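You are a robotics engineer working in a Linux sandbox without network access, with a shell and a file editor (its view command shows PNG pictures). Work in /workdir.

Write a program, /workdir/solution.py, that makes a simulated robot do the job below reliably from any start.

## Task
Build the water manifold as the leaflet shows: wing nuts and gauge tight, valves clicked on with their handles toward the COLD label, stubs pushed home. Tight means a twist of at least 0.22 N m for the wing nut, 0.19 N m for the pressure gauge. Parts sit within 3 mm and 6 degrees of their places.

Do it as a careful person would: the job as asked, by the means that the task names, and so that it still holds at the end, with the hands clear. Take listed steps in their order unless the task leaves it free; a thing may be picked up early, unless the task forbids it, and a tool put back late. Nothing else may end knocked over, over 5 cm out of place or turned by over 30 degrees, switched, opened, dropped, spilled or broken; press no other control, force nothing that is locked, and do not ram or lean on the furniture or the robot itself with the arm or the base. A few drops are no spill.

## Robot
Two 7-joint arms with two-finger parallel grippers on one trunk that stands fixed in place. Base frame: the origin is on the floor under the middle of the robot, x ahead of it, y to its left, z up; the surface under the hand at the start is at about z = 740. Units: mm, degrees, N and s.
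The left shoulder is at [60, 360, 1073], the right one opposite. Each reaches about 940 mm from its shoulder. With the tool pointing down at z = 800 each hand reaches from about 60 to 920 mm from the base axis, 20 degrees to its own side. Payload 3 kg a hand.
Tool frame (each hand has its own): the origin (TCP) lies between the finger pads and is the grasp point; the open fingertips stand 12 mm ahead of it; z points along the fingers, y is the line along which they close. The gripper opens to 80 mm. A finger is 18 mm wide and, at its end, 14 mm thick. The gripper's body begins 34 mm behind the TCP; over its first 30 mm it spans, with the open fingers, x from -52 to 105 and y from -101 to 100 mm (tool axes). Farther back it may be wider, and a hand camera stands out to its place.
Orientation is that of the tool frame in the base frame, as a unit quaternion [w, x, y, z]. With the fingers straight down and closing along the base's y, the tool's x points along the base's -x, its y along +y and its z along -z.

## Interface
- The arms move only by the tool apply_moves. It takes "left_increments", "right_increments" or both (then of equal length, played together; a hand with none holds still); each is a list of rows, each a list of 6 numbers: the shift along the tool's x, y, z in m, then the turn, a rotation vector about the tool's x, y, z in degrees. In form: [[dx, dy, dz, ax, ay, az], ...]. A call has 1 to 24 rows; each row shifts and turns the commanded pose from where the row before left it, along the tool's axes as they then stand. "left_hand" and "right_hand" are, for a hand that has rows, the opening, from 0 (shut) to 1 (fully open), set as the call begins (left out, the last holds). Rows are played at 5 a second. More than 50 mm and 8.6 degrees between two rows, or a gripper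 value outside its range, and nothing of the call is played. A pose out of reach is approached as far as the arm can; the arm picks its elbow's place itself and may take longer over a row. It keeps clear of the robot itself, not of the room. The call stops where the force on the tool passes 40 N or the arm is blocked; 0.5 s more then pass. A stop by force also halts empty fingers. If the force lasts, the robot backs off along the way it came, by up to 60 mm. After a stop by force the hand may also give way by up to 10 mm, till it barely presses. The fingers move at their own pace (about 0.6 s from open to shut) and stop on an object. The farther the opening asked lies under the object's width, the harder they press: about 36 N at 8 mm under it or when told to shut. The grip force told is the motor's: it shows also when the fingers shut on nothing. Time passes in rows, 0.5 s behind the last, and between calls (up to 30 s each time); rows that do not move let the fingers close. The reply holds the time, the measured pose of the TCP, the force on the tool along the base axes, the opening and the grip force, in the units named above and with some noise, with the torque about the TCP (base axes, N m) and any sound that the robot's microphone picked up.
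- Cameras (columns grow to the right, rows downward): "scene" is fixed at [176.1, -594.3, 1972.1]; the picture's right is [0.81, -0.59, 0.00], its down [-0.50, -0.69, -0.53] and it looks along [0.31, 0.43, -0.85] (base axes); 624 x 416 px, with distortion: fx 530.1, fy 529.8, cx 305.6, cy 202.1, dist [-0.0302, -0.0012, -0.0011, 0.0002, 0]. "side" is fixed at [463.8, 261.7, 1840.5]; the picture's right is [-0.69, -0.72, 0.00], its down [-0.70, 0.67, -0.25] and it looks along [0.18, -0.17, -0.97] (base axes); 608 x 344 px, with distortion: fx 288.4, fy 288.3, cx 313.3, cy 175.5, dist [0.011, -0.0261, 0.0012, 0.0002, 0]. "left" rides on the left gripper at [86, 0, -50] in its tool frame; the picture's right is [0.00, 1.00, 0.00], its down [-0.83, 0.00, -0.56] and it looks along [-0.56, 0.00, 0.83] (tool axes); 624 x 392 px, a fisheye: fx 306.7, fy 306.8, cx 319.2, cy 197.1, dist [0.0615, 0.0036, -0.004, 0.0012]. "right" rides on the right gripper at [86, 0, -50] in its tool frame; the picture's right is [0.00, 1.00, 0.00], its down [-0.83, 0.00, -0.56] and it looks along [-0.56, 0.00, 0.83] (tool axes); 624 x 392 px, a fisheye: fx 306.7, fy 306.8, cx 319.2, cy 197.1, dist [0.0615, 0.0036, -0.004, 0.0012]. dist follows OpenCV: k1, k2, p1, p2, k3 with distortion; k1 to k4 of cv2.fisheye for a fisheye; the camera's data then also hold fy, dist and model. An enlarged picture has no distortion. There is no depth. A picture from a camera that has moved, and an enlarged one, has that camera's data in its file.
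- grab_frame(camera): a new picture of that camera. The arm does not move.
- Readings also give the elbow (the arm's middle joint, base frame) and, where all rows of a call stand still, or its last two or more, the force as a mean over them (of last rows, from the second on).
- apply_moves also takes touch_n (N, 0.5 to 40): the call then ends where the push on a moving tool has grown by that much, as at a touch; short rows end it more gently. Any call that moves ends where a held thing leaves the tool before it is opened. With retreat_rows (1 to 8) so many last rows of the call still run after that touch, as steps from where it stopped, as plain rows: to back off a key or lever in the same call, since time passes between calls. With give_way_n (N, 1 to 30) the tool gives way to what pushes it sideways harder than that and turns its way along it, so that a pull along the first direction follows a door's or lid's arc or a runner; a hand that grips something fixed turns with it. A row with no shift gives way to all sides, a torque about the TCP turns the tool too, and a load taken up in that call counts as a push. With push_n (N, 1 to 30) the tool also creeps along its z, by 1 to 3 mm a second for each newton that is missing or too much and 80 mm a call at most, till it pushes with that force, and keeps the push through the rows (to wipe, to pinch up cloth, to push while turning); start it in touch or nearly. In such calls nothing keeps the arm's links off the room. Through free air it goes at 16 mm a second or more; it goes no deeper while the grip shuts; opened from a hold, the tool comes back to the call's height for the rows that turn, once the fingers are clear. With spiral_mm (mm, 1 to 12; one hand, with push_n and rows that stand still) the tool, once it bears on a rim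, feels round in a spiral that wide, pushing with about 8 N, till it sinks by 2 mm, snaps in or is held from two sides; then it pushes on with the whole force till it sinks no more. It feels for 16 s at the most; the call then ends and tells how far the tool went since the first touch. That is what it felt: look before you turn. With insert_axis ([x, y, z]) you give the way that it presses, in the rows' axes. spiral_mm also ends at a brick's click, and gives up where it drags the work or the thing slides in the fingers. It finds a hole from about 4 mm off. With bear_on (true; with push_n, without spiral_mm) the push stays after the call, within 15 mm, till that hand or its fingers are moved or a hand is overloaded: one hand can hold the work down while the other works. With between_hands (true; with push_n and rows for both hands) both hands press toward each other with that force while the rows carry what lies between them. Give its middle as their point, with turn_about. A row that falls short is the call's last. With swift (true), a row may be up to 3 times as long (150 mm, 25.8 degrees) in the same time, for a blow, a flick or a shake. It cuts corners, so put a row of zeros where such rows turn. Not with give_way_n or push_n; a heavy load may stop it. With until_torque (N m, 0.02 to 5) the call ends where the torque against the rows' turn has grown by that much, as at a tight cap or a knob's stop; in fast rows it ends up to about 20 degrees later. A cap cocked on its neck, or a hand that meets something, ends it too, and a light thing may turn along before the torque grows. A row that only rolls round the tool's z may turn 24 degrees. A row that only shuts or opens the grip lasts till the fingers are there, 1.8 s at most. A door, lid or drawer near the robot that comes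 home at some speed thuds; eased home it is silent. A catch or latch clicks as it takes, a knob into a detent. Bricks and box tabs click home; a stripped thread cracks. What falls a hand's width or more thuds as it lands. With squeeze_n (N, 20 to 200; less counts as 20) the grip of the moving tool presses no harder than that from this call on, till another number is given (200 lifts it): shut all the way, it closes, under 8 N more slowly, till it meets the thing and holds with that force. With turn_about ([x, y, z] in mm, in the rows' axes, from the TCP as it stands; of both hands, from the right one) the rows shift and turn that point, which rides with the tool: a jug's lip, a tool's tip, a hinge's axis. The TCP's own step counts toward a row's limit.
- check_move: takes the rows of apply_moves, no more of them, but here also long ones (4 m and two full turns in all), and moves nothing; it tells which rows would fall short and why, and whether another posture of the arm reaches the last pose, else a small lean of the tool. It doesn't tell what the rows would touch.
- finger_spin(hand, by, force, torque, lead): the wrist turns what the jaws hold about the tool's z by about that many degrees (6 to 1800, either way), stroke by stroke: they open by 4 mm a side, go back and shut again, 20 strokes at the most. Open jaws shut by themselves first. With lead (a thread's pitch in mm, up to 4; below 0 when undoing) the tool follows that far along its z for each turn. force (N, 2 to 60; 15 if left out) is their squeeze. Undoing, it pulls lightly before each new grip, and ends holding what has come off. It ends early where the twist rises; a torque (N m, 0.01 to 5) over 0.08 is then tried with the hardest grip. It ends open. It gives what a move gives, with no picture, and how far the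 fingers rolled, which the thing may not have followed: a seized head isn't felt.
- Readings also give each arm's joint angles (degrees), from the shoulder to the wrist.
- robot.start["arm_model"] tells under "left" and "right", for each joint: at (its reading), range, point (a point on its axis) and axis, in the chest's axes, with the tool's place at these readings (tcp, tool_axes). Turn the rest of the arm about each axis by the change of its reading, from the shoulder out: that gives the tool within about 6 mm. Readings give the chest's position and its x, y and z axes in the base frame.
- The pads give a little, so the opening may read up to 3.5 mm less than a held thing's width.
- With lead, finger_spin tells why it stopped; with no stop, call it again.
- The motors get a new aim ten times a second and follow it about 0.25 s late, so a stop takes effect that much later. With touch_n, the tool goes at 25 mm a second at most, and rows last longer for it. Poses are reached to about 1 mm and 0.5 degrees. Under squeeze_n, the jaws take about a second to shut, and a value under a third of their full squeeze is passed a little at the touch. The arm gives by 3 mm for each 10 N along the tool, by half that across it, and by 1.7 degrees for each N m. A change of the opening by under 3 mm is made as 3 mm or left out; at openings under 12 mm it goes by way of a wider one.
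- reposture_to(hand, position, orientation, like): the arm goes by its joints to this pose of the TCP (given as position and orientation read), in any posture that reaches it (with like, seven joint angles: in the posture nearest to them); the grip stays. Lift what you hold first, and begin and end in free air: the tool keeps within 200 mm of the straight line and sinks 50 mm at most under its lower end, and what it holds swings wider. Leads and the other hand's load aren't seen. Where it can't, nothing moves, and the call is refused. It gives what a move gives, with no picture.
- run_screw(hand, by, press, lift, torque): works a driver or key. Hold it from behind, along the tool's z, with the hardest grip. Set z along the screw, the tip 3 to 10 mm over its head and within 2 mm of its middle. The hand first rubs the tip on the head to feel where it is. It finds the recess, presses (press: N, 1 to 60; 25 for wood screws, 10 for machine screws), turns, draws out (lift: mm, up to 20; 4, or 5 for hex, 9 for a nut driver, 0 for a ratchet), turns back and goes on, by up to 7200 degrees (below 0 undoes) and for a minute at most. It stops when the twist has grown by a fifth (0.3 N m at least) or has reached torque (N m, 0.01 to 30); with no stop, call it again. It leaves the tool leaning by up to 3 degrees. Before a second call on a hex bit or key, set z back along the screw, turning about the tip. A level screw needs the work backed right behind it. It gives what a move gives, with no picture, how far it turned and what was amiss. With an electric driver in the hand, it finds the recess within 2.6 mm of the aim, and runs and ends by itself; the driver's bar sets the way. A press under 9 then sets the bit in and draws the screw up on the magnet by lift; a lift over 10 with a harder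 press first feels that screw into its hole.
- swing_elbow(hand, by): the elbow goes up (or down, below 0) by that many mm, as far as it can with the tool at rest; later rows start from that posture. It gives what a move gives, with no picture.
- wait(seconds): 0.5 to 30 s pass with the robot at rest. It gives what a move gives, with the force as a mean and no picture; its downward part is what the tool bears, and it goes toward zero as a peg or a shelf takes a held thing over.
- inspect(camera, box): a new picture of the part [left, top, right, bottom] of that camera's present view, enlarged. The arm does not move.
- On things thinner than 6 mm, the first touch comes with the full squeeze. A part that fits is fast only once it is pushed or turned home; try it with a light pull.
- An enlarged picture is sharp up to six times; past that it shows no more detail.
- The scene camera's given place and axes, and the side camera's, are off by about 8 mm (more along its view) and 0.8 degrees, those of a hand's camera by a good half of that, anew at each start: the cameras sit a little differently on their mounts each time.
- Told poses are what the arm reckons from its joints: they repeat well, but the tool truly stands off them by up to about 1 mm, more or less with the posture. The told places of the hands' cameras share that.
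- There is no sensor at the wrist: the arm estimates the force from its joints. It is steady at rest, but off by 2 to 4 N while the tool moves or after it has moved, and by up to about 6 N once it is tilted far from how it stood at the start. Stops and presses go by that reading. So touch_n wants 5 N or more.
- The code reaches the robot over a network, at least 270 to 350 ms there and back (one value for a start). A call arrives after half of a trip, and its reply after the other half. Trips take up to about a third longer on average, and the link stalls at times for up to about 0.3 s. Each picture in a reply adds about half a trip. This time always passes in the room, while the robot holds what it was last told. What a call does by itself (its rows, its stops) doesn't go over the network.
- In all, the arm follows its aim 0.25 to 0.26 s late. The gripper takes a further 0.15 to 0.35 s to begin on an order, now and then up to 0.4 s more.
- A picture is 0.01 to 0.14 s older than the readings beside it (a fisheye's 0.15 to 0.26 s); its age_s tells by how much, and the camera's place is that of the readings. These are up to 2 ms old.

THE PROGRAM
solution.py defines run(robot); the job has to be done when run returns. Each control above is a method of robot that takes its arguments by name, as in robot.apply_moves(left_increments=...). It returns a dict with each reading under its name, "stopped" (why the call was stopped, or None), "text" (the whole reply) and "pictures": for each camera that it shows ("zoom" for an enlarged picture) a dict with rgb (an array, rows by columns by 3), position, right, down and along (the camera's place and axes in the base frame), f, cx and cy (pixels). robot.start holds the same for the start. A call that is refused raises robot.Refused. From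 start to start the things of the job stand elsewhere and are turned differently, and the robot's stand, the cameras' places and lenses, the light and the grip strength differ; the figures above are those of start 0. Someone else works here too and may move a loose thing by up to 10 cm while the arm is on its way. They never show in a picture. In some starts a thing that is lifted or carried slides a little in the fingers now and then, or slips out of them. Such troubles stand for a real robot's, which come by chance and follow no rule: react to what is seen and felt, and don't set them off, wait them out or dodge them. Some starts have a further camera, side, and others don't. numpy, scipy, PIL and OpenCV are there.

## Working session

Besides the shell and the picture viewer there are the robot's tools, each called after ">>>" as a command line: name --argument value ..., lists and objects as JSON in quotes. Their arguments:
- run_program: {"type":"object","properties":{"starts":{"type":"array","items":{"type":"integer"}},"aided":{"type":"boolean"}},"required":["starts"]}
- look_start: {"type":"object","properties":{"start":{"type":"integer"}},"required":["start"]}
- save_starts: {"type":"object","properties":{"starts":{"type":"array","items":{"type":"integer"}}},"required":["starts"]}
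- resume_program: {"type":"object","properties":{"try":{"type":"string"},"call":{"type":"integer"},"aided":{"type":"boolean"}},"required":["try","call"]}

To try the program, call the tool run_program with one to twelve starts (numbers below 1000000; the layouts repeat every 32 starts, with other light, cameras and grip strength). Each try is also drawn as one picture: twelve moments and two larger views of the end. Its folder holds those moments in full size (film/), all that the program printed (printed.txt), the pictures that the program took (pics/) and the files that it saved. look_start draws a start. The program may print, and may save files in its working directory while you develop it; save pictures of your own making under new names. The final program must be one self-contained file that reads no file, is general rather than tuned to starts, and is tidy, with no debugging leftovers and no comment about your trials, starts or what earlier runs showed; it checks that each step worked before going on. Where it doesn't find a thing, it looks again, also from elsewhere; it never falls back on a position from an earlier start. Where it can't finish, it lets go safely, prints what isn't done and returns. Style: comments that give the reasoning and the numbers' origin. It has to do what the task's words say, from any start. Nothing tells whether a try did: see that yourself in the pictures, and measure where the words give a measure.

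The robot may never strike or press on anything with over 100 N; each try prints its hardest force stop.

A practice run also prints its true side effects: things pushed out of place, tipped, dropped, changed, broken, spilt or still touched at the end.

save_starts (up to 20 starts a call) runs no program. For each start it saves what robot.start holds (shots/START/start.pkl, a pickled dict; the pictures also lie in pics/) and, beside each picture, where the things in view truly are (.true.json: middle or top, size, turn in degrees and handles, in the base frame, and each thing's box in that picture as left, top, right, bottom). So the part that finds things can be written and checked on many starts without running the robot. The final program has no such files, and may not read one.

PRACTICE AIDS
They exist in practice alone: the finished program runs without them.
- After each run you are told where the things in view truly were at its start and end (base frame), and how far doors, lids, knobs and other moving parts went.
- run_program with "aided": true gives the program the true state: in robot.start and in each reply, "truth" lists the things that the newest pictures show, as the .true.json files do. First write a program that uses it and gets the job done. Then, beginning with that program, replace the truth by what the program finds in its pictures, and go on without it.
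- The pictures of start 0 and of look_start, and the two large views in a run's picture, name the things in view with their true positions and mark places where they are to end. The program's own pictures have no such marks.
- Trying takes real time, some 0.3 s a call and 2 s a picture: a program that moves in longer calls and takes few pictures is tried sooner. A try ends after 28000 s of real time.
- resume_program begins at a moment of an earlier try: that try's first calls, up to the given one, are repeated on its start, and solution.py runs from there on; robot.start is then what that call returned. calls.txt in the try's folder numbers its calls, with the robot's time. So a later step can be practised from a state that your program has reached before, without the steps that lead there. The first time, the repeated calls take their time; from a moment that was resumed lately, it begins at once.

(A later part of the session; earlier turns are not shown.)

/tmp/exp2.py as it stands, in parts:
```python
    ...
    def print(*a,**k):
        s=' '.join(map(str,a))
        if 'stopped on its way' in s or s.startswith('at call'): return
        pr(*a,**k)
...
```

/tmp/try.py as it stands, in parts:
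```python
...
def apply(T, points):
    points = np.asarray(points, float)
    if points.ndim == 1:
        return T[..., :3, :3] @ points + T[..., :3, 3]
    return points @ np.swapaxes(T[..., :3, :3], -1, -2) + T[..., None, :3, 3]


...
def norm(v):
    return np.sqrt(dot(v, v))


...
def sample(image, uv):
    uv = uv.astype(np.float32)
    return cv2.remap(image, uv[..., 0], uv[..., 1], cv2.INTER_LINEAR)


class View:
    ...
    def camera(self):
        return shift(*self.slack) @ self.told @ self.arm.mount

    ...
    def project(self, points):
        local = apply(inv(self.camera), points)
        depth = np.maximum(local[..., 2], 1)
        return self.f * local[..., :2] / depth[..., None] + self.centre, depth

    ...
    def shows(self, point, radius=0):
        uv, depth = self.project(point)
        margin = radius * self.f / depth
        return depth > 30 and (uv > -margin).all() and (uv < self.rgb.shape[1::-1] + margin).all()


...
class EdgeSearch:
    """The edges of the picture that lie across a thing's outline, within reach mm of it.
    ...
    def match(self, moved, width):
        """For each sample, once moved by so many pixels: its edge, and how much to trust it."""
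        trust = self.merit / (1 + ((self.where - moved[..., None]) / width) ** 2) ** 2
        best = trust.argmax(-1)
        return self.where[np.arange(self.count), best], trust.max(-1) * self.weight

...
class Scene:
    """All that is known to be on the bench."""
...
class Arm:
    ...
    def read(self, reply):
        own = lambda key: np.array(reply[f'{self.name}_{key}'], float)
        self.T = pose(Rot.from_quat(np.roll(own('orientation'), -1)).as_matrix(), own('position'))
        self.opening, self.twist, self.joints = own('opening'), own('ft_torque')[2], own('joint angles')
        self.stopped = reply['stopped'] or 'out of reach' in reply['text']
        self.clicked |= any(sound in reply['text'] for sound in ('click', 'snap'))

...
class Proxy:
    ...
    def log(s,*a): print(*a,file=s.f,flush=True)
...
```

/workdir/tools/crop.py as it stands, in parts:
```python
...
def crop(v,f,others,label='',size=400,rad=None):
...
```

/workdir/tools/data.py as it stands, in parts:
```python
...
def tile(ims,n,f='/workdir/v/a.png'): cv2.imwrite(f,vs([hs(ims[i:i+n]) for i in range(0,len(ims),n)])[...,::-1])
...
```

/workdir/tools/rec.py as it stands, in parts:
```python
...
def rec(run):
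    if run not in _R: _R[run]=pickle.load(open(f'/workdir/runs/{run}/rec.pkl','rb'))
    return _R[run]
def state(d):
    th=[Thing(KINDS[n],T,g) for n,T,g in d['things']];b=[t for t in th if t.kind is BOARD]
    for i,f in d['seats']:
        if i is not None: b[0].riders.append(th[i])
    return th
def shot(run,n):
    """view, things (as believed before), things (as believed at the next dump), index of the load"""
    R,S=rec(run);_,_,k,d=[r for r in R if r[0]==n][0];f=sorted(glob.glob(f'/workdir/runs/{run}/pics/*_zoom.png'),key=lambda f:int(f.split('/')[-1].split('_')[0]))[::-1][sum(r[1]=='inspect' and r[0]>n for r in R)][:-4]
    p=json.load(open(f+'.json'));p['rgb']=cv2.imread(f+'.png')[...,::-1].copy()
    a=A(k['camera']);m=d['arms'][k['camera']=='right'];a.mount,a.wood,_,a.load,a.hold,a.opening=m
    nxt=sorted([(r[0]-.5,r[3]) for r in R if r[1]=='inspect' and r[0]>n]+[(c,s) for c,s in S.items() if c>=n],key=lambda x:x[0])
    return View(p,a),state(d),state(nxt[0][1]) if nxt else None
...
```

>>> run_program --starts '[44,45,48,49,51,53,54,55]' --aided true

```text
start 44: the program ran to its end; ended at 317 s after 121 calls; force stops 0; side effects: none; picture: runs/036_start44/film.png
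truly, at the start (base frame, mm): manifold backboard middle [661.0, 11.0, 775.0], turned -93.0 degrees; cold manifold middle [789.0, 5.0, 761.0], turned -91.0 degrees; pipe stub middle [812.0, -242.0, 793.0], turned -86.0 degrees; pipe stub middle [818.0, -334.0, 793.0], turned -86.0 degrees; pipe stub middle [821.0, -380.0, 793.0], turned -86.0 degrees; hot manifold middle [851.0, 10.0, 761.0], turned -92.0 degrees; pipe stub middle [815.0, -288.0, 793.0], turned -86.0 degrees; pipe stub middle [824.0, -426.0, 793.0], turned -86.0 degrees; clamp strap middle [632.0, -251.0, 748.0], turned -95.0 degrees; clamp strap middle [687.0, -509.0, 748.0], turned 109.0 degrees; shutoff valve middle [819.0, 276.0, 751.0], turned 163.0 degrees; shutoff valve middle [482.0, 161.0, 751.0], turned -166.0 degrees; shutoff valve middle [583.0, 480.0, 751.0], turned 163.0 degrees; shutoff valve middle [590.0, 281.0, 761.0], turned 95.0 degrees; shutoff valve middle [519.0, 71.0, 751.0], turned 69.0 degrees; wing nut middle [548.0, -330.0, 749.0], turned 97.0 degrees
truly, at the end (base frame, mm): manifold backboard middle [661.0, 12.0, 775.0], turned -93.0 degrees; cold manifold middle [619.0, 1.0, 785.0], turned -93.0 degrees; pipe stub middle [812.0, -242.0, 793.0], turned -86.0 degrees; pipe stub middle [818.0, -334.0, 793.0], turned -86.0 degrees; pipe stub middle [821.0, -380.0, 793.0], turned -86.0 degrees; hot manifold middle [768.0, -3.0, 764.0], turned -93.0 degrees; pipe stub middle [815.0, -288.0, 793.0], turned -86.0 degrees; pipe stub middle [824.0, -426.0, 793.0], turned -86.0 degrees; clamp strap middle [632.0, -251.0, 748.0], turned -95.0 degrees; clamp strap middle [687.0, -509.0, 748.0], turned 109.0 degrees; shutoff valve middle [819.0, 276.0, 751.0], turned 163.0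 degrees; shutoff valve middle [482.0, 161.0, 751.0], turned -166.0 degrees; shutoff valve middle [583.0, 480.0, 751.0], turned 163.0 degrees; shutoff valve middle [590.0, 281.0, 761.0], turned 95.0 degrees; shutoff valve middle [519.0, 71.0, 751.0], turned 69.0 degrees; wing nut middle [548.0, -330.0, 749.0], turned 97.0 degrees

drop hot manifold z859@53 found [(759, -3, 755, 127)] Setback: no way to bring the hot manifold

UNRECOVERED no way to bring the hot manifold @121
ABORT manifold
end t 316 calls 121 setbacks 2 done 1/17

start 45: the program ran to its end; ended at 2302 s after 898 calls; force stops 0; side effects: wm valve1 is still touched; picture: runs/036_start45/film.png
truly, at the start (base frame, mm): manifold backboard middle [488.0, -7.0, 775.0], turned -175.0 degrees; cold manifold middle [740.0, 0.0, 761.0], turned -103.0 degrees; pipe stub middle [650.0, -191.0, 793.0], turned -82.0 degrees; pipe stub middle [663.0, -282.0, 793.0], turned -82.0 degrees; pipe stub middle [669.0, -328.0, 793.0], turned -82.0 degrees; hot manifold middle [833.0, -41.0, 761.0], turned 92.0 degrees; pipe stub middle [656.0, -237.0, 793.0], turned -82.0 degrees; pipe stub middle [676.0, -373.0, 793.0], turned -82.0 degrees; clamp strap middle [484.0, -292.0, 748.0], turned -14.0 degrees; clamp strap middle [839.0, -366.0, 748.0], turned 50.0 degrees; shutoff valve middle [486.0, 291.0, 751.0], turned -10.0 degrees; shutoff valve middle [562.0, 374.0, 761.0], turned 47.0 degrees; shutoff valve middle [641.0, 183.0, 751.0], turned 113.0 degrees; shutoff valve middle [665.0, 406.0, 751.0], turned -140.0 degrees; shutoff valve middle [459.0, 368.0, 751.0], turned -73.0 degrees; wing nut middle [570.0, -328.0, 749.0], turned 73.0 degrees
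truly, at the end (base frame, mm): manifold backboard middle [487.0, -7.0, 775.0], turned -175.0 degrees; cold manifold middle [471.0, 34.0, 785.0], turned -175.0 degrees; pipe stub middle [650.0, -191.0, 793.0], turned -82.0 degrees; pipe stub middle [663.0, -282.0, 793.0], turned -82.0 degrees; pipe stub middle [669.0, -328.0, 793.0], turned -82.0 degrees; hot manifold middle [479.0, -49.0, 785.0], turned -175.0 degrees; pipe stub middle [656.0, -237.0, 793.0], turned -82.0 degrees; pipe stub middle [676.0, -373.0, 793.0], turned -82.0 degrees; clamp strap middle [609.0, 4.0, 789.0], turned 5.0 degrees; clamp strap middle [367.0, -18.0, 789.0], turned 5.0 degrees; shutoff valve middle [558.0, 47.0, 820.0], turned -175.0 degrees; shutoff valve middle [508.0, 43.0, 903.0], turned -175.0 degrees; shutoff valve middle [676.0, 172.0, 751.0], turned -16.0 degrees; shutoff valve middle [665.0, 406.0, 751.0], turned -140.0 degrees; shutoff valve middle [459.0, 368.0, 751.0], turned -73.0 degrees; wing nut middle [366.0, -18.0, 815.0], turned -115.0 degrees

drop cold manifold z850@54 found [(640, 16, 784, 97)] Setback: the hot manifold met something over its seat
Setback: the hot manifold has swung in the fingers
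Setback: the board is not where it was
Setback: the hot manifold has swung in the fingers

drop strap z830@312 found [(493, -293, 748, 0)] 
drop strap z832@346 found [(524, -219, 749, 0)] 
drop wing nut z833@413 found [(397, -284, 749, 90)] 
drop wing nut z838@455 found [(600, -245, 751, 0)] Setback: the fingers did not get the wing nut

drop wing nut z832@520 found [(497, -302, 751, 0)] 
drop gauge z858@615 found [(833, 235, 767, 0)] 
drop gauge z858@649 found [(773, 106, 767, 180)] 
drop blue valve z872@751 found [(677, 172, 751, 92)] 
drop blue valve z863@826 found [(740, 59, 769, 0)] ABORT time
end t 2302 calls 899 setbacks 18 done 8/17

start 48: the program ran to its end; ended at 2302 s after 870 calls; force stops 1, the hardest at 40 N; side effects: wm valve3 is still touched; picture: runs/036_start48/film.png
truly, at the start (base frame, mm): manifold backboard middle [597.0, -22.0, 775.0], turned -92.0 degrees; cold manifold middle [740.0, -28.0, 761.0], turned -87.0 degrees; pipe stub middle [594.0, -272.0, 793.0], turned -92.0 degrees; pipe stub middle [591.0, -364.0, 793.0], turned -92.0 degrees; pipe stub middle [589.0, -410.0, 793.0], turned -92.0 degrees; hot manifold middle [815.0, -48.0, 761.0], turned -93.0 degrees; pipe stub middle [593.0, -318.0, 793.0], turned -92.0 degrees; pipe stub middle [587.0, -456.0, 793.0], turned -92.0 degrees; clamp strap middle [815.0, -360.0, 748.0], turned 48.0 degrees; clamp strap middle [461.0, -386.0, 748.0], turned 67.0 degrees; shutoff valve middle [666.0, 177.0, 751.0], turned -52.0 degrees; shutoff valve middle [449.0, 350.0, 751.0], turned 16.0 degrees; shutoff valve middle [758.0, 346.0, 751.0], turned -13.0 degrees; shutoff valve middle [778.0, 212.0, 751.0], turned 133.0 degrees; shutoff valve middle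 [449.0, 161.0, 751.0], turned -109.0 degrees; wing nut middle [400.0, -100.0, 749.0], turned 4.0 degrees
truly, at the end (base frame, mm): manifold backboard middle [596.0, -23.0, 775.0], turned -92.0 degrees; cold manifold middle [554.0, -34.0, 785.0], turned -92.0 degrees; pipe stub middle [595.0, -272.0, 793.0], turned -92.0 degrees; pipe stub middle [591.0, -364.0, 793.0], turned -92.0 degrees; pipe stub middle [589.0, -410.0, 793.0], turned -93.0 degrees; hot manifold middle [638.0, -36.0, 785.0], turned -92.0 degrees; pipe stub middle [593.0, -318.0, 793.0], turned -92.0 degrees; pipe stub middle [587.0, -455.0, 793.0], turned -93.0 degrees; clamp strap middle [592.0, -145.0, 789.0], turned 88.0 degrees; clamp strap middle [601.0, 99.0, 800.0], turned -92.0 degrees; shutoff valve middle [666.0, 177.0, 751.0], turned -52.0 degrees; shutoff valve middle [552.0, 54.0, 820.0], turned -90.0 degrees; shutoff valve middle [550.0, 3.0, 820.0], turned -90.0 degrees; shutoff valve middle [738.0, 390.0, 825.0], turned 165.0 degrees; shutoff valve middle [488.0, 57.0, 760.0], turned -79.0 degrees; wing nut middle [531.0, 2.0, 769.0], turned 67.0 degrees

drop cold manifold z858@45 found [(742, -28, 762, 0)] 
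drop strap z830@93 found [(504, -243, 748, 0)] 
drop strap z851@129 found [(501, -135, 767, 28)] 
drop wing nut z832@196 found [(437, -123, 751, 0)] 
drop wing nut z844@231 found [(526, -11, 766, 85)] 
drop wing nut z854@265 found [(531, 3, 774, 163)] wing nut Setback: no way to bring the wing nut at the closed end
Setback: the wing nut is not where it was

UNRECOVERED no way to bring the wing nut at the closed end @394
Setback: no way to bring the wing nut at the closed end
Setback: the wing nut is not where it was

UNRECOVERED no way to bring the wing nut at the closed end @468

drop gauge z858@475 found [(494, 294, 766, 180)] wing nut 
drop gauge z857@545 found [(431, -276, 766, 90)] 
drop red valve z878@643 found [(489, 58, 761, 99)] wing nut 
drop blue valve z863@715 found [(441, 210, 769, 0)] wing nut 
drop blue valve z863@774 found [(456, 189, 768, 0)] wing nut ABORT time
end t 2302 calls 871 setbacks 15 done 7/17

start 49: the program ran to its end; ended at 2318 s after 863 calls; force stops 0; side effects: none; picture: runs/036_start49/film.png
truly, at the start (base frame, mm): manifold backboard middle [536.0, 4.0, 775.0], turned 93.0 degrees; cold manifold middle [702.0, -23.0, 761.0], turned -81.0 degrees; pipe stub middle [678.0, -220.0, 793.0], turned -106.0 degrees; pipe stub middle [653.0, -308.0, 793.0], turned -106.0 degrees; pipe stub middle [640.0, -353.0, 793.0], turned -106.0 degrees; hot manifold middle [780.0, 16.0, 761.0], turned -91.0 degrees; pipe stub middle [665.0, -264.0, 793.0], turned -106.0 degrees; pipe stub middle [628.0, -397.0, 793.0], turned -106.0 degrees; clamp strap middle [456.0, -347.0, 748.0], turned -23.0 degrees; clamp strap middle [678.0, -521.0, 748.0], turned -80.0 degrees; shutoff valve middle [442.0, 362.0, 751.0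], turned 115.0 degrees; shutoff valve middle [482.0, 276.0, 751.0], turned 75.0 degrees; shutoff valve middle [667.0, 363.0, 751.0], turned 26.0 degrees; shutoff valve middle [572.0, 473.0, 751.0], turned -8.0 degrees; shutoff valve middle [719.0, 393.0, 751.0], turned 51.0 degrees; wing nut middle [783.0, -176.0, 749.0], turned -151.0 degrees
truly, at the end (base frame, mm): manifold backboard middle [517.0, -15.0, 775.0], turned 87.0 degrees; cold manifold middle [559.0, -5.0, 785.0], turned 87.0 degrees; pipe stub middle [678.0, -220.0, 793.0], turned -106.0 degrees; pipe stub middle [653.0, -308.0, 793.0], turned -106.0 degrees; pipe stub middle [640.0, -353.0, 793.0], turned -106.0 degrees; hot manifold middle [476.0, 0.0, 785.0], turned 87.0 degrees; pipe stub middle [665.0, -264.0, 793.0], turned -106.0 degrees; pipe stub middle [628.0, -397.0, 793.0], turned -106.0 degrees; clamp strap middle [511.0, -137.0, 789.0], turned -93.0 degrees; clamp strap middle [519.0, -129.0, 803.0], turned -86.0 degrees; shutoff valve middle [525.0, 42.0, 769.0], turned 32.0 degrees; shutoff valve middle [564.0, -42.0, 820.0], turned 86.0 degrees; shutoff valve middle [561.0, -92.0, 820.0], turned 87.0 degrees; shutoff valve middle [572.0, 473.0, 751.0], turned -8.0 degrees; shutoff valve middle [624.0, 180.0, 768.0], turned 85.0 degrees; wing nut middle [783.0, -176.0, 749.0], turned -151.0 degrees

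drop cold manifold z857@29 found [(645, -19, 782, 8)] 
drop strap z833@95 found [(502, -223, 749, 0)] 
drop strap z850@131 found [(543, -116, 800, 176)] Setback: the strap at the closed end does not go in
Setback: the board is not where it was
Setback: the strap at the closed end does not go in
Setback: the board is not where it was
Setback: the strap at the closed end does not go in
Setback: the board is not where it was
Setback: no way to bring the strap at the closed end

UNRECOVERED no way to bring the strap at the closed end @471
Setback: no way to bring the strap at the closed end

UNRECOVERED no way to bring the strap at the closed end @497

drop gauge z859@503 found [(616, 129, 770, 109)] 
drop gauge z841@548 found [(445, -220, 760, 66)] 
drop blue valve z842@597 found [(478, 181, 752, 92)] 
drop blue valve z867@666 found [(525, 43, 769, 92)] 
drop red valve z864@833 found [(624, 181, 769, 0)] ABORT time
end t 2318 calls 864 setbacks 17 done 5/17

start 51: the program ran to its end; ended at 2097 s after 798 calls; force stops 0; side effects: none; picture: runs/036_start51/film.png
truly, at the start (base frame, mm): manifold backboard middle [658.0, -3.0, 775.0], turned -87.0 degrees; cold manifold middle [785.0, 18.0, 761.0], turned -90.0 degrees; pipe stub middle [693.0, -267.0, 793.0], turned -77.0 degrees; pipe stub middle [714.0, -357.0, 793.0], turned -77.0 degrees; pipe stub middle [724.0, -401.0, 793.0], turned -77.0 degrees; hot manifold middle [864.0, -35.0, 761.0], turned -97.0 degrees; pipe stub middle [703.0, -312.0, 793.0], turned -77.0 degrees; pipe stub middle [735.0, -446.0, 793.0], turned -77.0 degrees; clamp strap middle [489.0, -162.0, 748.0], turned 179.0 degrees; clamp strap middle [930.0, -372.0, 748.0], turned -104.0 degrees; shutoff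 valve middle [839.0, 222.0, 751.0], turned -36.0 degrees; shutoff valve middle [484.0, 167.0, 751.0], turned -131.0 degrees; shutoff valve middle [681.0, 395.0, 757.0], turned 23.0 degrees; shutoff valve middle [494.0, 267.0, 751.0], turned -7.0 degrees; shutoff valve middle [597.0, 381.0, 763.0], turned -107.0 degrees; wing nut middle [549.0, -324.0, 749.0], turned 13.0 degrees
truly, at the end (base frame, mm): 

drop hot manifold z861@53 found [(771, -23, 762, 0)] 
drop strap z846@117 found [(490, 680, 803, 35)] 
drop strap z846@159 found [(573, 71, 776, 27), (415, 672, 801, 34)] Setback: no way to bring the strap at the closed end

UNRECOVERED no way to bring the strap at the closed end @279
Setback: no way to bring the strap at the closed end

UNRECOVERED no way to bring the strap at the closed end @304

drop gauge z858@311 found [(454, 237, 766, 0)] 
drop gauge z859@346 found [(453, 238, 767, 0)] 
drop blue valve z863@403 found [(796, 376, 751, 92)] 
drop blue valve z863@460 found [(710, 454, 768, 0)] 
drop red valve z833@561 found [(491, 259, 751, 92)] end t 2097 calls 798 setbacks 13 done 8/17

start 53: the program ran to its end; ended at 1841 s after 680 calls; force stops 0; side effects: none; picture: runs/036_start53/film.png
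truly, at the start (base frame, mm): manifold backboard middle [541.0, -72.0, 775.0], turned 4.0 degrees; cold manifold middle [791.0, -70.0, 761.0], turned -82.0 degrees; pipe stub middle [796.0, -340.0, 793.0], turned -94.0 degrees; pipe stub middle [790.0, -432.0, 793.0], turned -94.0 degrees; pipe stub middle [787.0, -478.0, 793.0], turned -94.0 degrees; hot manifold middle [889.0, -37.0, 761.0], turned -85.0 degrees; pipe stub middle [793.0, -386.0, 793.0], turned -94.0 degrees; pipe stub middle [784.0, -524.0, 793.0], turned -94.0 degrees; clamp strap middle [619.0, -251.0, 748.0], turned 22.0 degrees; clamp strap middle [457.0, -301.0, 748.0], turned 143.0 degrees; shutoff valve middle [622.0, 180.0, 756.0], turned 127.0 degrees; shutoff valve middle [798.0, 264.0, 751.0], turned -24.0 degrees; shutoff valve middle [743.0, 355.0, 757.0], turned 49.0 degrees; shutoff valve middle [690.0, 265.0, 761.0], turned -161.0 degrees; shutoff valve middle [548.0, 56.0, 751.0], turned -31.0 degrees; wing nut middle [904.0, -259.0, 749.0], turned -125.0 degrees
truly, at the end (base frame, mm): manifold backboard middle [525.0, -84.0, 775.0], turned 6.0 degrees; cold manifold middle [542.0, -123.0, 785.0], turned 6.0 degrees; pipe stub middle [796.0, -340.0, 793.0], turned -94.0 degrees; pipe stub middle [790.0, -432.0, 793.0], turned -94.0 degrees; pipe stub middle [787.0, -478.0, 793.0], turned -94.0 degrees; hot manifold middle [533.0, -41.0, 785.0], turned 6.0 degrees; pipe stub middle [793.0, -386.0, 793.0], turned -94.0 degrees; pipe stub middle [784.0, -524.0, 793.0], turned -94.0 degrees; clamp strap middle [500.0, -370.0, 748.0], turned 0.0 degrees; clamp strap middle [420.0, -173.0, 776.0], turned 165.0 degrees; shutoff valve middle [622.0, 180.0, 756.0], turned 127.0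 degrees; shutoff valve middle [798.0, 264.0, 751.0], turned -24.0 degrees; shutoff valve middle [743.0, 355.0, 757.0], turned 49.0 degrees; shutoff valve middle [690.0, 265.0, 761.0], turned -161.0 degrees; shutoff valve middle [548.0, 56.0, 751.0], turned -31.0 degrees; wing nut middle [904.0, -259.0, 749.0], turned -125.0 degrees

drop cold manifold z858@29 found [(759, -76, 762, 0)] 
drop strap z830@99 found [(343, -552, 801, 20)] 
drop strap z829@132 found [(618, -251, 749, 0), (430, -154, 773, 24)] Setback: the strap is not seen in the fingers
Setback: the strap at the closed end does not go in
Setback: the strap at the closed end does not go in
Setback: the strap at the closed end does not go in
Setback: the strap at the closed end does not go in
Setback: the strap at the closed end does not go in
Setback: the strap at the closed end does not go in
Setback: the strap at the closed end does not go in
Setback: the strap at the closed end does not go in
Setback: the strap has swung in the fingers
Setback: the strap at the closed end does not go in
Not done: strap at the closed end, strap at the inlet end, wing nut at the closed end, wing nut at the inlet end, gauge, cold valve 1, cold valve 2, cold valve 3, hot valve 1, hot valve 2
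end t 1840 calls 680 setbacks 14 done 2/17

start 54: the program ran to its end; ended at 2303 s after 858 calls; force stops 1, the hardest at 40 N; side effects: none; picture: runs/036_start54/film.png
truly, at the start (base frame, mm): manifold backboard middle [600.0, 100.0, 775.0], turned -90.0 degrees; cold manifold middle [744.0, 159.0, 761.0], turned -91.0 degrees; pipe stub middle [716.0, -145.0, 793.0], turned -94.0 degrees; pipe stub middle [708.0, -237.0, 793.0], turned -94.0 degrees; pipe stub middle [705.0, -283.0, 793.0], turned -94.0 degrees; hot manifold middle [823.0, 8.0, 761.0], turned 98.0 degrees; pipe stub middle [712.0, -191.0, 793.0], turned -94.0 degrees; pipe stub middle [701.0, -329.0, 793.0], turned -94.0 degrees; clamp strap middle [368.0, 37.0, 748.0], turned 130.0 degrees; clamp strap middle [590.0, -197.0, 748.0], turned 173.0 degrees; shutoff valve middle [559.0, 560.0, 751.0], turned -118.0 degrees; shutoff valve middle [549.0, 446.0, 761.0], turned 142.0 degrees; shutoff valve middle [749.0, 399.0, 751.0], turned -103.0 degrees; shutoff valve middle [671.0, 484.0, 751.0], turned 9.0 degrees; shutoff valve middle [563.0, 322.0, 761.0], turned -131.0 degrees; wing nut middle [453.0, -185.0, 749.0], turned 143.0 degrees
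truly, at the end (base frame, mm): manifold backboard middle [597.0, 100.0, 775.0], turned -91.0 degrees; cold manifold middle [555.0, 88.0, 785.0], turned -91.0 degrees; pipe stub middle [716.0, -145.0, 793.0], turned -94.0 degrees; pipe stub middle [708.0, -237.0, 793.0], turned -94.0 degrees; pipe stub middle [705.0, -283.0, 793.0], turned -94.0 degrees; hot manifold middle [640.0, 88.0, 785.0], turned -91.0 degrees; pipe stub middle [712.0, -191.0, 793.0], turned -94.0 degrees; pipe stub middle [701.0, -329.0, 793.0], turned -94.0 degrees; clamp strap middle [481.0, 127.0, 757.0], turned 113.0 degrees; clamp strap middle [599.0, 221.0, 789.0], turned -91.0 degrees; shutoff valve middle [559.0, 560.0, 751.0], turned -118.0 degrees; shutoff valve middle [488.0, 289.0, 751.0], turned 133.0 degrees; shutoff valve middle [749.0, 399.0, 751.0], turned -103.0 degrees; shutoff valve middle [671.0, 484.0, 751.0], turned 9.0 degrees; shutoff valve middle [635.0, 150.0, 820.0], turned -92.0 degrees; wing nut middle [599.0, 222.0, 815.0], turned 165.0 degrees

drop hot manifold z916@49 found [(803, -41, 757, 90)] 
drop strap z832@135 found [(479, 124, 769, 171)] 
drop strap z852@170 found [(253, -403, 801, 26)] Setback: the strap is not where it was
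Setback: no way to bring the strap at the closed end

UNRECOVERED no way to bring the strap at the closed end @251
Setback: no way to bring the strap at the closed end

drop wing nut z831@311 found [(547, -92, 749, 90)] 
drop wing nut z838@346 found [(579, -134, 749, 90)] 
drop wing nut z835@390 found [] wing nut 
drop gauge z859@523 found [(407, 286, 767, 0)] 
drop gauge z858@559 found [(459, 192, 767, 0)] 
drop red valve z863@653 found [(451, 291, 769, 0)] wing nut 
drop blue valve z836@729 found [(548, 444, 761, 92)] wing nut 
drop blue valve z864@809 ABORT time
end t 2303 calls 859 setbacks 15 done 6/17

start 55: the program ran to its end; ended at 2324 s after 877 calls; force stops 0; side effects: none; picture: runs/036_start55/film.png
truly, at the start (base frame, mm): manifold backboard middle [514.0, -123.0, 775.0], turned -152.0 degrees; cold manifold middle [779.0, -132.0, 761.0], turned -86.0 degrees; pipe stub middle [733.0, -383.0, 793.0], turned -96.0 degrees; pipe stub middle [723.0, -475.0, 793.0], turned -96.0 degrees; pipe stub middle [718.0, -521.0, 793.0], turned -96.0 degrees; hot manifold middle [878.0, 38.0, 761.0], turned 83.0 degrees; pipe stub middle [728.0, -429.0, 793.0], turned -96.0 degrees; pipe stub middle [714.0, -566.0, 793.0], turned -96.0 degrees; clamp strap middle [509.0, -329.0, 748.0], turned -112.0 degrees; clamp strap middle [586.0, -518.0, 748.0], turned -106.0 degrees; shutoff valve middle [749.0, 111.0, 751.0], turned 94.0 degrees; shutoff valve middle [500.0, 94.0, 751.0], turned 24.0 degrees; shutoff valve middle [703.0, 324.0, 751.0], turned 165.0 degrees; shutoff valve middle [517.0, 319.0, 751.0], turned -99.0 degrees; shutoff valve middle [639.0, 374.0, 760.0], turned -1.0 degrees; wing nut middle [827.0, -418.0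, 749.0], turned 30.0 degrees
truly, at the end (base frame, mm): manifold backboard middle [514.0, -122.0, 775.0], turned -151.0 degrees; cold manifold middle [484.0, -90.0, 785.0], turned -151.0 degrees; pipe stub middle [733.0, -383.0, 793.0], turned -96.0 degrees; pipe stub middle [723.0, -475.0, 793.0], turned -96.0 degrees; pipe stub middle [718.0, -521.0, 793.0], turned -96.0 degrees; hot manifold middle [524.0, -164.0, 785.0], turned -151.0 degrees; pipe stub middle [728.0, -429.0, 793.0], turned -96.0 degrees; pipe stub middle [714.0, -566.0, 793.0], turned -96.0 degrees; clamp strap middle [622.0, -63.0, 789.0], turned -151.0 degrees; clamp strap middle [614.0, -486.0, 748.0], turned 86.0 degrees; shutoff valve middle [749.0, 111.0, 751.0], turned 94.0 degrees; shutoff valve middle [500.0, 94.0, 751.0], turned 24.0 degrees; shutoff valve middle [703.0, 324.0, 751.0], turned 165.0 degrees; shutoff valve middle [517.0, 319.0, 751.0], turned -99.0 degrees; shutoff valve middle [639.0, 374.0, 760.0], turned -1.0 degrees; wing nut middle [621.0, -64.0, 815.0], turned 179.0 degrees

drop cold manifold z879@30 found [(554, -96, 784, 99)] Setback: the hot manifold met something over its seat
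Setback: the hot manifold met something over its seat
Setback: the hot manifold met something over its seat
Setback: the hot manifold met something over its seat
Setback: the hot manifold met something over its seat
Setback: the hot manifold met something over its seat
Setback: the hot manifold met something over its seat
Setback: the hot manifold met something over its seat
Setback: the cold manifold has swung in the fingers
Setback: the hot manifold has swung in the fingers

drop strap z834@528 found [(999, -394, 756, 18)] 
drop strap z829@563 found [(551, -232, 758, 9), (595, -420, 749, 0)] Setback: no way to bring the strap at the inlet end

UNRECOVERED no way to bring the strap at the inlet end @660

drop wing nut z829@665 found [(806, -236, 749, 90)] 
drop wing nut z832@701 found [(798, -234, 748, 122)] 
drop wing nut z848@745 found [(958, -393, 762, 111)] 
drop gauge z858@803 found [(609, 100, 766, 180)] 
drop gauge z840@847 found [(444, -8, 767, 180)] ABORT time
end t 2324 calls 878 setbacks 21 done 4/17
```

```bash
cd /workdir; cat tools/rec.py; cat tools/crop.py; for r in runs/036*; do echo $r; grep -A0 "^FORCED\|^TRUTH" $r/log.txt | cut -c1-420 | sed -E "s/'(name|handles|box)': //g" | head -0; done; grep -h "^TRUTH" runs/036_start51/log.txt | head -3 | cut -c1-1500
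```

```text
import sys;ARGS=sys.argv[1:];sys.argv=sys.argv[:1]
exec(open('/workdir/tools/fake.py').read())
_R={}
def rec(run):
    if run not in _R: _R[run]=pickle.load(open(f'/workdir/runs/{run}/rec.pkl','rb'))
    return _R[run]
def state(d):
    th=[Thing(KINDS[n],T,g) for n,T,g in d['things']];b=[t for t in th if t.kind is BOARD]
    for i,f in d['seats']:
        if i is not None: b[0].riders.append(th[i])
    return th
def shot(run,n):
    """view, things (as believed before), things (as believed at the next dump), index of the load"""
    R,S=rec(run);_,_,k,d=[r for r in R if r[0]==n][0];f=sorted(glob.glob(f'/workdir/runs/{run}/pics/*_zoom.png'),key=lambda f:int(f.split('/')[-1].split('_')[0]))[::-1][sum(r[1]=='inspect' and r[0]>n for r in R)][:-4]
    p=json.load(open(f+'.json'));p['rgb']=cv2.imread(f+'.png')[...,::-1].copy()
    a=A(k['camera']);m=d['arms'][k['camera']=='right'];a.mount,a.wood,_,a.load,a.hold,a.opening=m
    nxt=sorted([(r[0]-.5,r[3]) for r in R if r[1]=='inspect' and r[0]>n]+[(c,s) for c,s in S.items() if c>=n],key=lambda x:x[0])
    return View(p,a),state(d),state(nxt[0][1]) if nxt else None
def pics(run,pat):
    """picture numbers whose following log lines match"""
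    out=[];n=None;ctx=''
    for l in open(f'/workdir/runs/{run}/log.txt'):
        if l.startswith('==') and not l.startswith('== see_load'): ctx=l
        if l.startswith('#') and ' pic ' in l: n=int(l.split()[0][1:]);c=ctx
        elif n and l.startswith('      fit') and re.search(pat,c+l,re.S): out.append((n,c.split()[1],l.split('fit ')[1].split(' (')[0]));n=None
    return out
import re
def job_at(run,call):
    R=Fake(int(run.split('start')[1])%32,0);R.start=pickle.load(open(f'/workdir/runs/{run}/start.pkl','rb'));J=Job(R);d=rec(run)[1][call]
    th=J.scene.things=[Thing(KINDS[n],T,g) for n,T,g in d['things']];J.surveys=d['surveys']
    for x,(i,fast) in zip(sum(J.steps,[]),d['seats']):
        x.fast=fast
        if i is not None: x.thing=th[i];J.scene.board.riders.append(th[i])
    for a,(a.mount,a.wood,a.aim,i,a.hold,a.opening) in zip(J.arms,d['arms']): a.load=None if i is None else th[i]
    into,size=d['bench']
    J.scene.bench=lambda x,y,margin=0:(np.abs(apply(into,np.stack(np.broadcast_arrays(x,y,0),-1))[...,:2])<np.array(size)/2-margin).all(-1)
    return J
exec(open('/workdir/tools/rec.py').read())
def target(run,n,pat):
    """view, the thing that picture n was about (as fitted afterwards), the others"""
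    v,th,nx=shot(run,n);nx=nx if nx and len(nx)==len(th) else th
    if v.arm.load is not None: nx=th;t=th[v.arm.load];t.T=v.tool@inv(v.arm.hold)
    else: t=min([t for t in nx if re.search(pat,t.kind.name)],key=lambda t:angle(t.middle-v.camera[:3,3],v.camera[:3,:3]@np.r_[(312-v.centre)/v.f,1]))
    return v,t,[o for o in nx if o is not t]
def crop(v,f,others,label='',size=400,rad=None):
    c,d=v.project(f.middle);r=(rad or f.shape.radius+4)*v.f/d;k=size/(2*r)
    M=np.array([[k,0,size/2-k*c[0]],[0,k,size/2-k*c[1]]])
    im=cv2.warpAffine(v.rgb,M,(size,size),flags=cv2.INTER_CUBIC);im2=im.copy()
    es=EdgeSearch(f,v,others,1,f.middle)
    if es.count:
        for p in v.project(es.points)[0]*k+M[:,2]: cv2.circle(im2,tuple((p*16).astype(int)),16,(0,255,0),-1,cv2.LINE_AA,4)
    cv2.putText(im2,label,(4,16),0,.5,(255,255,255),3);cv2.putText(im2,label,(4,16),0,.5,(0,0,0),1)
    return np.vstack([im,im2])
def show(ims,n=4): tile(ims,n)
runs/036_start44
runs/036_start45
runs/036_start48
runs/036_start49
runs/036_start51
runs/036_start53
runs/036_start54
runs/036_start55
TRUTH [{'name': 'manifold backboard', 'centre': [657.0, -3.0, 775.0], 'size': [340.0, 170.0, 71.0], 'yaw': -87.0, 'tilt': 0, 'foot_top_z': [740.0, 811.0]}, {'name': 'cold manifold', 'centre': [800.0, 18.0, 761.0], 'size': [304.0, 28.0, 42.0], 'yaw': -86.0, 'tilt': 0, 'foot_top_z': [740.0, 782.0]}, {'name': 'hot manifold', 'centre': [771.0, -23.0, 761.0], 'size': [304.0, 28.0, 42.0], 'yaw': -86.0, 'tilt': 0, 'foot_top_z': [740.0, 782.0]}]
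TRUTH [{'name': 'clamp strap', 'centre': [576.0, -32.0, 779.0], 'size': [24.0, 122.0, 16.0], 'yaw': -172.0, 'tilt': 46, 'foot_top_z': [740.0, 818.0]}, {'name': 'clamp strap', 'centre': [930.0, -372.0, 748.0], 'size': [24.0, 122.0, 16.0], 'yaw': -104.0, 'tilt': 0, 'foot_top_z': [740.0, 756.0]}]
TRUTH [{'name': 'clamp strap', 'centre': [576.0, -32.0, 779.0], 'size': [24.0, 122.0, 16.0], 'yaw': -172.0, 'tilt': 46, 'foot_top_z': [740.0, 818.0]}, {'name': 'clamp strap', 'centre': [572.0, 71.0, 775.0], 'size': [24.0, 122.0, 16.0], 'yaw': -41.0, 'tilt': 26, 'foot_top_z': [740.0, 809.0]}]
```

```bash
cd /workdir; cat > /tmp/dl.py <<'E'
import re,glob,ast,sys,numpy as np
for r in sorted(glob.glob(f'/workdir/runs/{sys.argv[1]}*')):
    if not glob.glob(r+'/log.txt'): continue
    L=open(r+'/log.txt').read().split('\n');n=0;drop=None;things=[];prev={}
    for l in L:
        if l.startswith('#'): n=int(l.split()[0][1:])
        if l.startswith('FORCED'): drop=l[12:];dn=n;things=[]
        m=re.match(r'    ([a-z ]+) \[(.*)\] tilt (\d+)',l)
        if m and drop: things.append((m[1],np.array(m[2].split(),float),int(m[3])))
        if l.startswith('TRUTH'):
            name=re.match(r'[a-z ]+',drop)[0].strip();tr=ast.literal_eval(l[6:]);out=[]
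            for t in tr:
                if name.split()[-1] not in t['name'] or 'back' in t['name']: continue
                d=min([(np.linalg.norm(p-t['centre']),k) for a,p,k in things if a.split()[-1]==name.split()[-1]] or [(999,0)])
                odd=t['tilt'] not in(0,90,91,92) or t['foot_top_z'][0]>742 or d[0]>8
                if odd and not(t['tilt']==0 and d[0]<8): out.append('%s t%d z%d-%d miss %.0f/%d'%(np.array(t['centre']).astype(int).tolist(),t['tilt'],*t['foot_top_z'],*d))
            print(r[-2:],'@%d-%d'%(dn,n),name,'|',' ; '.join(out));drop=None
E
python3 /tmp/dl.py 036
```

```text
44 @53-83 hot manifold | [770, -3, 763] t53 z739-787 miss 14/127
45 @54-81 cold manifold | [649, 6, 785] t83 z740-829 miss 14/97
45 @312-341 strap | 
45 @346-376 strap | 
45 @413-441 wing nut | 
45 @455-483 wing nut | 
45 @520-549 wing nut | 
45 @615-642 gauge | 
45 @649-677 gauge | 
45 @751-778 blue valve | 
45 @826-854 blue valve | 
48 @45-74 cold manifold | 
48 @93-122 strap | [503, -244, 748] t180 z740-756 miss 1/0
48 @129-157 strap | [494, -136, 776] t152 z740-813 miss 11/28
48 @196-225 wing nut | 
48 @231-258 wing nut | [531, 2, 769] t0 z758-780 miss 14/85
48 @265-317 wing nut | 
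48 @475-526 gauge | 
48 @545-598 gauge | 
48 @643-697 red valve | [488, 57, 760] t98 z738-782 miss 2/99
48 @715-767 blue valve | [488, 57, 760] t98 z738-782 miss 2/98
48 @774-824 blue valve | [488, 57, 760] t98 z738-782 miss 1/98
49 @29-58 cold manifold | [645, -20, 782] t8 z740-824 miss 1/8
49 @95-124 strap | 
49 @131-159 strap | [542, -117, 789] t0 z781-797 miss 11/176
49 @503-530 gauge | 
49 @548-578 gauge | 
49 @597-648 blue valve | 
49 @666-696 blue valve | [525, 42, 769] t92 z750-787 miss 1/92
49 @833-862 red valve | [525, 42, 769] t92 z750-787 miss 1/91 ; [564, -42, 820] t1 z792-849 miss 2/0
51 @53-83 hot manifold | 
51 @117-145 strap | [576, -32, 779] t46 z740-818 miss 493/0
51 @159-189 strap | [576, -32, 779] t46 z740-818 miss 103/27 ; [572, 71, 775] t26 z740-809 miss 1/27
51 @311-339 gauge | 
51 @346-373 gauge | 
51 @403-431 blue valve | 
51 @460-488 blue valve | 
51 @561-589 red valve | 
53 @29-59 cold manifold | 
53 @99-127 strap | [433, -157, 776] t29 z740-812 miss 208/0
53 @132-161 strap | [433, -157, 776] t29 z740-812 miss 6/24
54 @49-78 hot manifold | 
54 @135-163 strap | [481, 126, 757] t9 z740-774 miss 13/171
54 @170-197 strap | [481, 126, 757] t9 z740-774 miss 13/172 ; [590, -45, 775] t27 z740-809 miss 202/172
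54 @311-341 wing nut | 
54 @346-375 wing nut | 
54 @390-440 wing nut | 
54 @523-553 gauge | 
54 @559-610 gauge | 
54 @653-706 red valve | 
54 @729-780 blue valve | [635, 150, 820] t1 z792-849 miss 4/0
55 @30-58 cold manifold | [554, -97, 783] t100 z753-813 miss 1/99
55 @528-558 strap | [550, -233, 757] t9 z740-774 miss 287/0
55 @563-591 strap | [550, -233, 757] t9 z740-774 miss 2/9
55 @665-695 wing nut | 
55 @701-730 wing nut | 
55 @745-773 wing nut | 
55 @803-831 gauge | 
55 @847-876 gauge | 
```

```bash
cd /workdir; cat > tools/sv.py <<'E'
# recorded surveys: surveys(run) -> list of (first call, [picture calls], truth or None, dropped kind)
exec(open('/workdir/tools/crop.py').read())
import ast
def surveys(run):
    out=[];cur=None;drop=None
    for l in open(f'/workdir/runs/{run}/log.txt'):
        if l.startswith('FORCED'): drop=re.match(r'[a-z ]+',l[12:])[0].strip()
        if l.startswith('== survey'): cur=dict(pics=[],truth=None,drop=drop,run=run);out.append(cur);drop=None
        elif l.startswith('    missing'): last=cur;cur=None
        elif l.startswith('TRUTH'): last['truth']=ast.literal_eval(l[6:])
        elif cur is not None and l.startswith('#') and ' pic ' in l: cur['pics'].append(int(l.split()[0][1:]))
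    return [s for s in out if len(s['pics'])>=10]
def scene_at(run,n):
    d=[r for r in rec(run)[0] if r[0]==n][0][3];S=Scene();S.things=state(d);S.bench=None
    if d['bench']:
        into,size=d['bench'];S.bench=lambda x,y,margin=0:(np.abs(apply(into,np.stack(np.broadcast_arrays(x,y,0),-1))[...,:2])<np.array(size)/2-margin).all(-1)
    return S
def survey_at(run,call): return [s for s in surveys(run) if s['pics'][0]>=call][0]
def views_of(s,k=0): return [shot(s['run'],n)[0] for n in s['pics'][10*k:10*k+10]]
def patch(views,p,rad=90,size=300,n=2,things=()):
    p=np.array(p,float);vv=[v for v in views if v.shows(p,-15) and sample(v.free,v.project(p)[0][None,None])[0,0]>.9]
    vv.sort(key=lambda v:norm(v.camera[:3,3]-p));ims=[]
    for v in vv[:n]:
        c,d=v.project(p);k=size/(2*rad*v.f/d);M=np.array([[k,0,size/2-k*c[0]],[0,k,size/2-k*c[1]]]);im=cv2.warpAffine(v.rgb,M,(size,size),flags=cv2.INTER_CUBIC)
        for t in things:
            es=EdgeSearch(t,v,[],1,t.middle)
            for q in (v.project(es.points)[0]*k+M[:,2] if es.count else []): cv2.circle(im,tuple((q*16).astype(int)),8,(0,255,0),-1,cv2.LINE_AA,4)
        ims.append(im)
    return ims
E
cat > /tmp/v1.py <<'E'
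exec(open('/workdir/tools/sv.py').read())
ims=[]
for r,c,p,rad in [(44,53,(770,-3,763),170),(48,93,(503,-244,748),80),(48,129,(494,-136,776),80),(48,231,(531,2,769),60),(49,131,(542,-117,789),80),(51,117,(576,-32,779),80),(54,135,(481,126,757),80),(49,666,(525,42,769),80)]:
    s=survey_at(f'036_start{r}',c);ims+=patch(views_of(s),p,rad)
tile(ims,4)
E
python3 /tmp/v1.py
```

```text
(no output)
```

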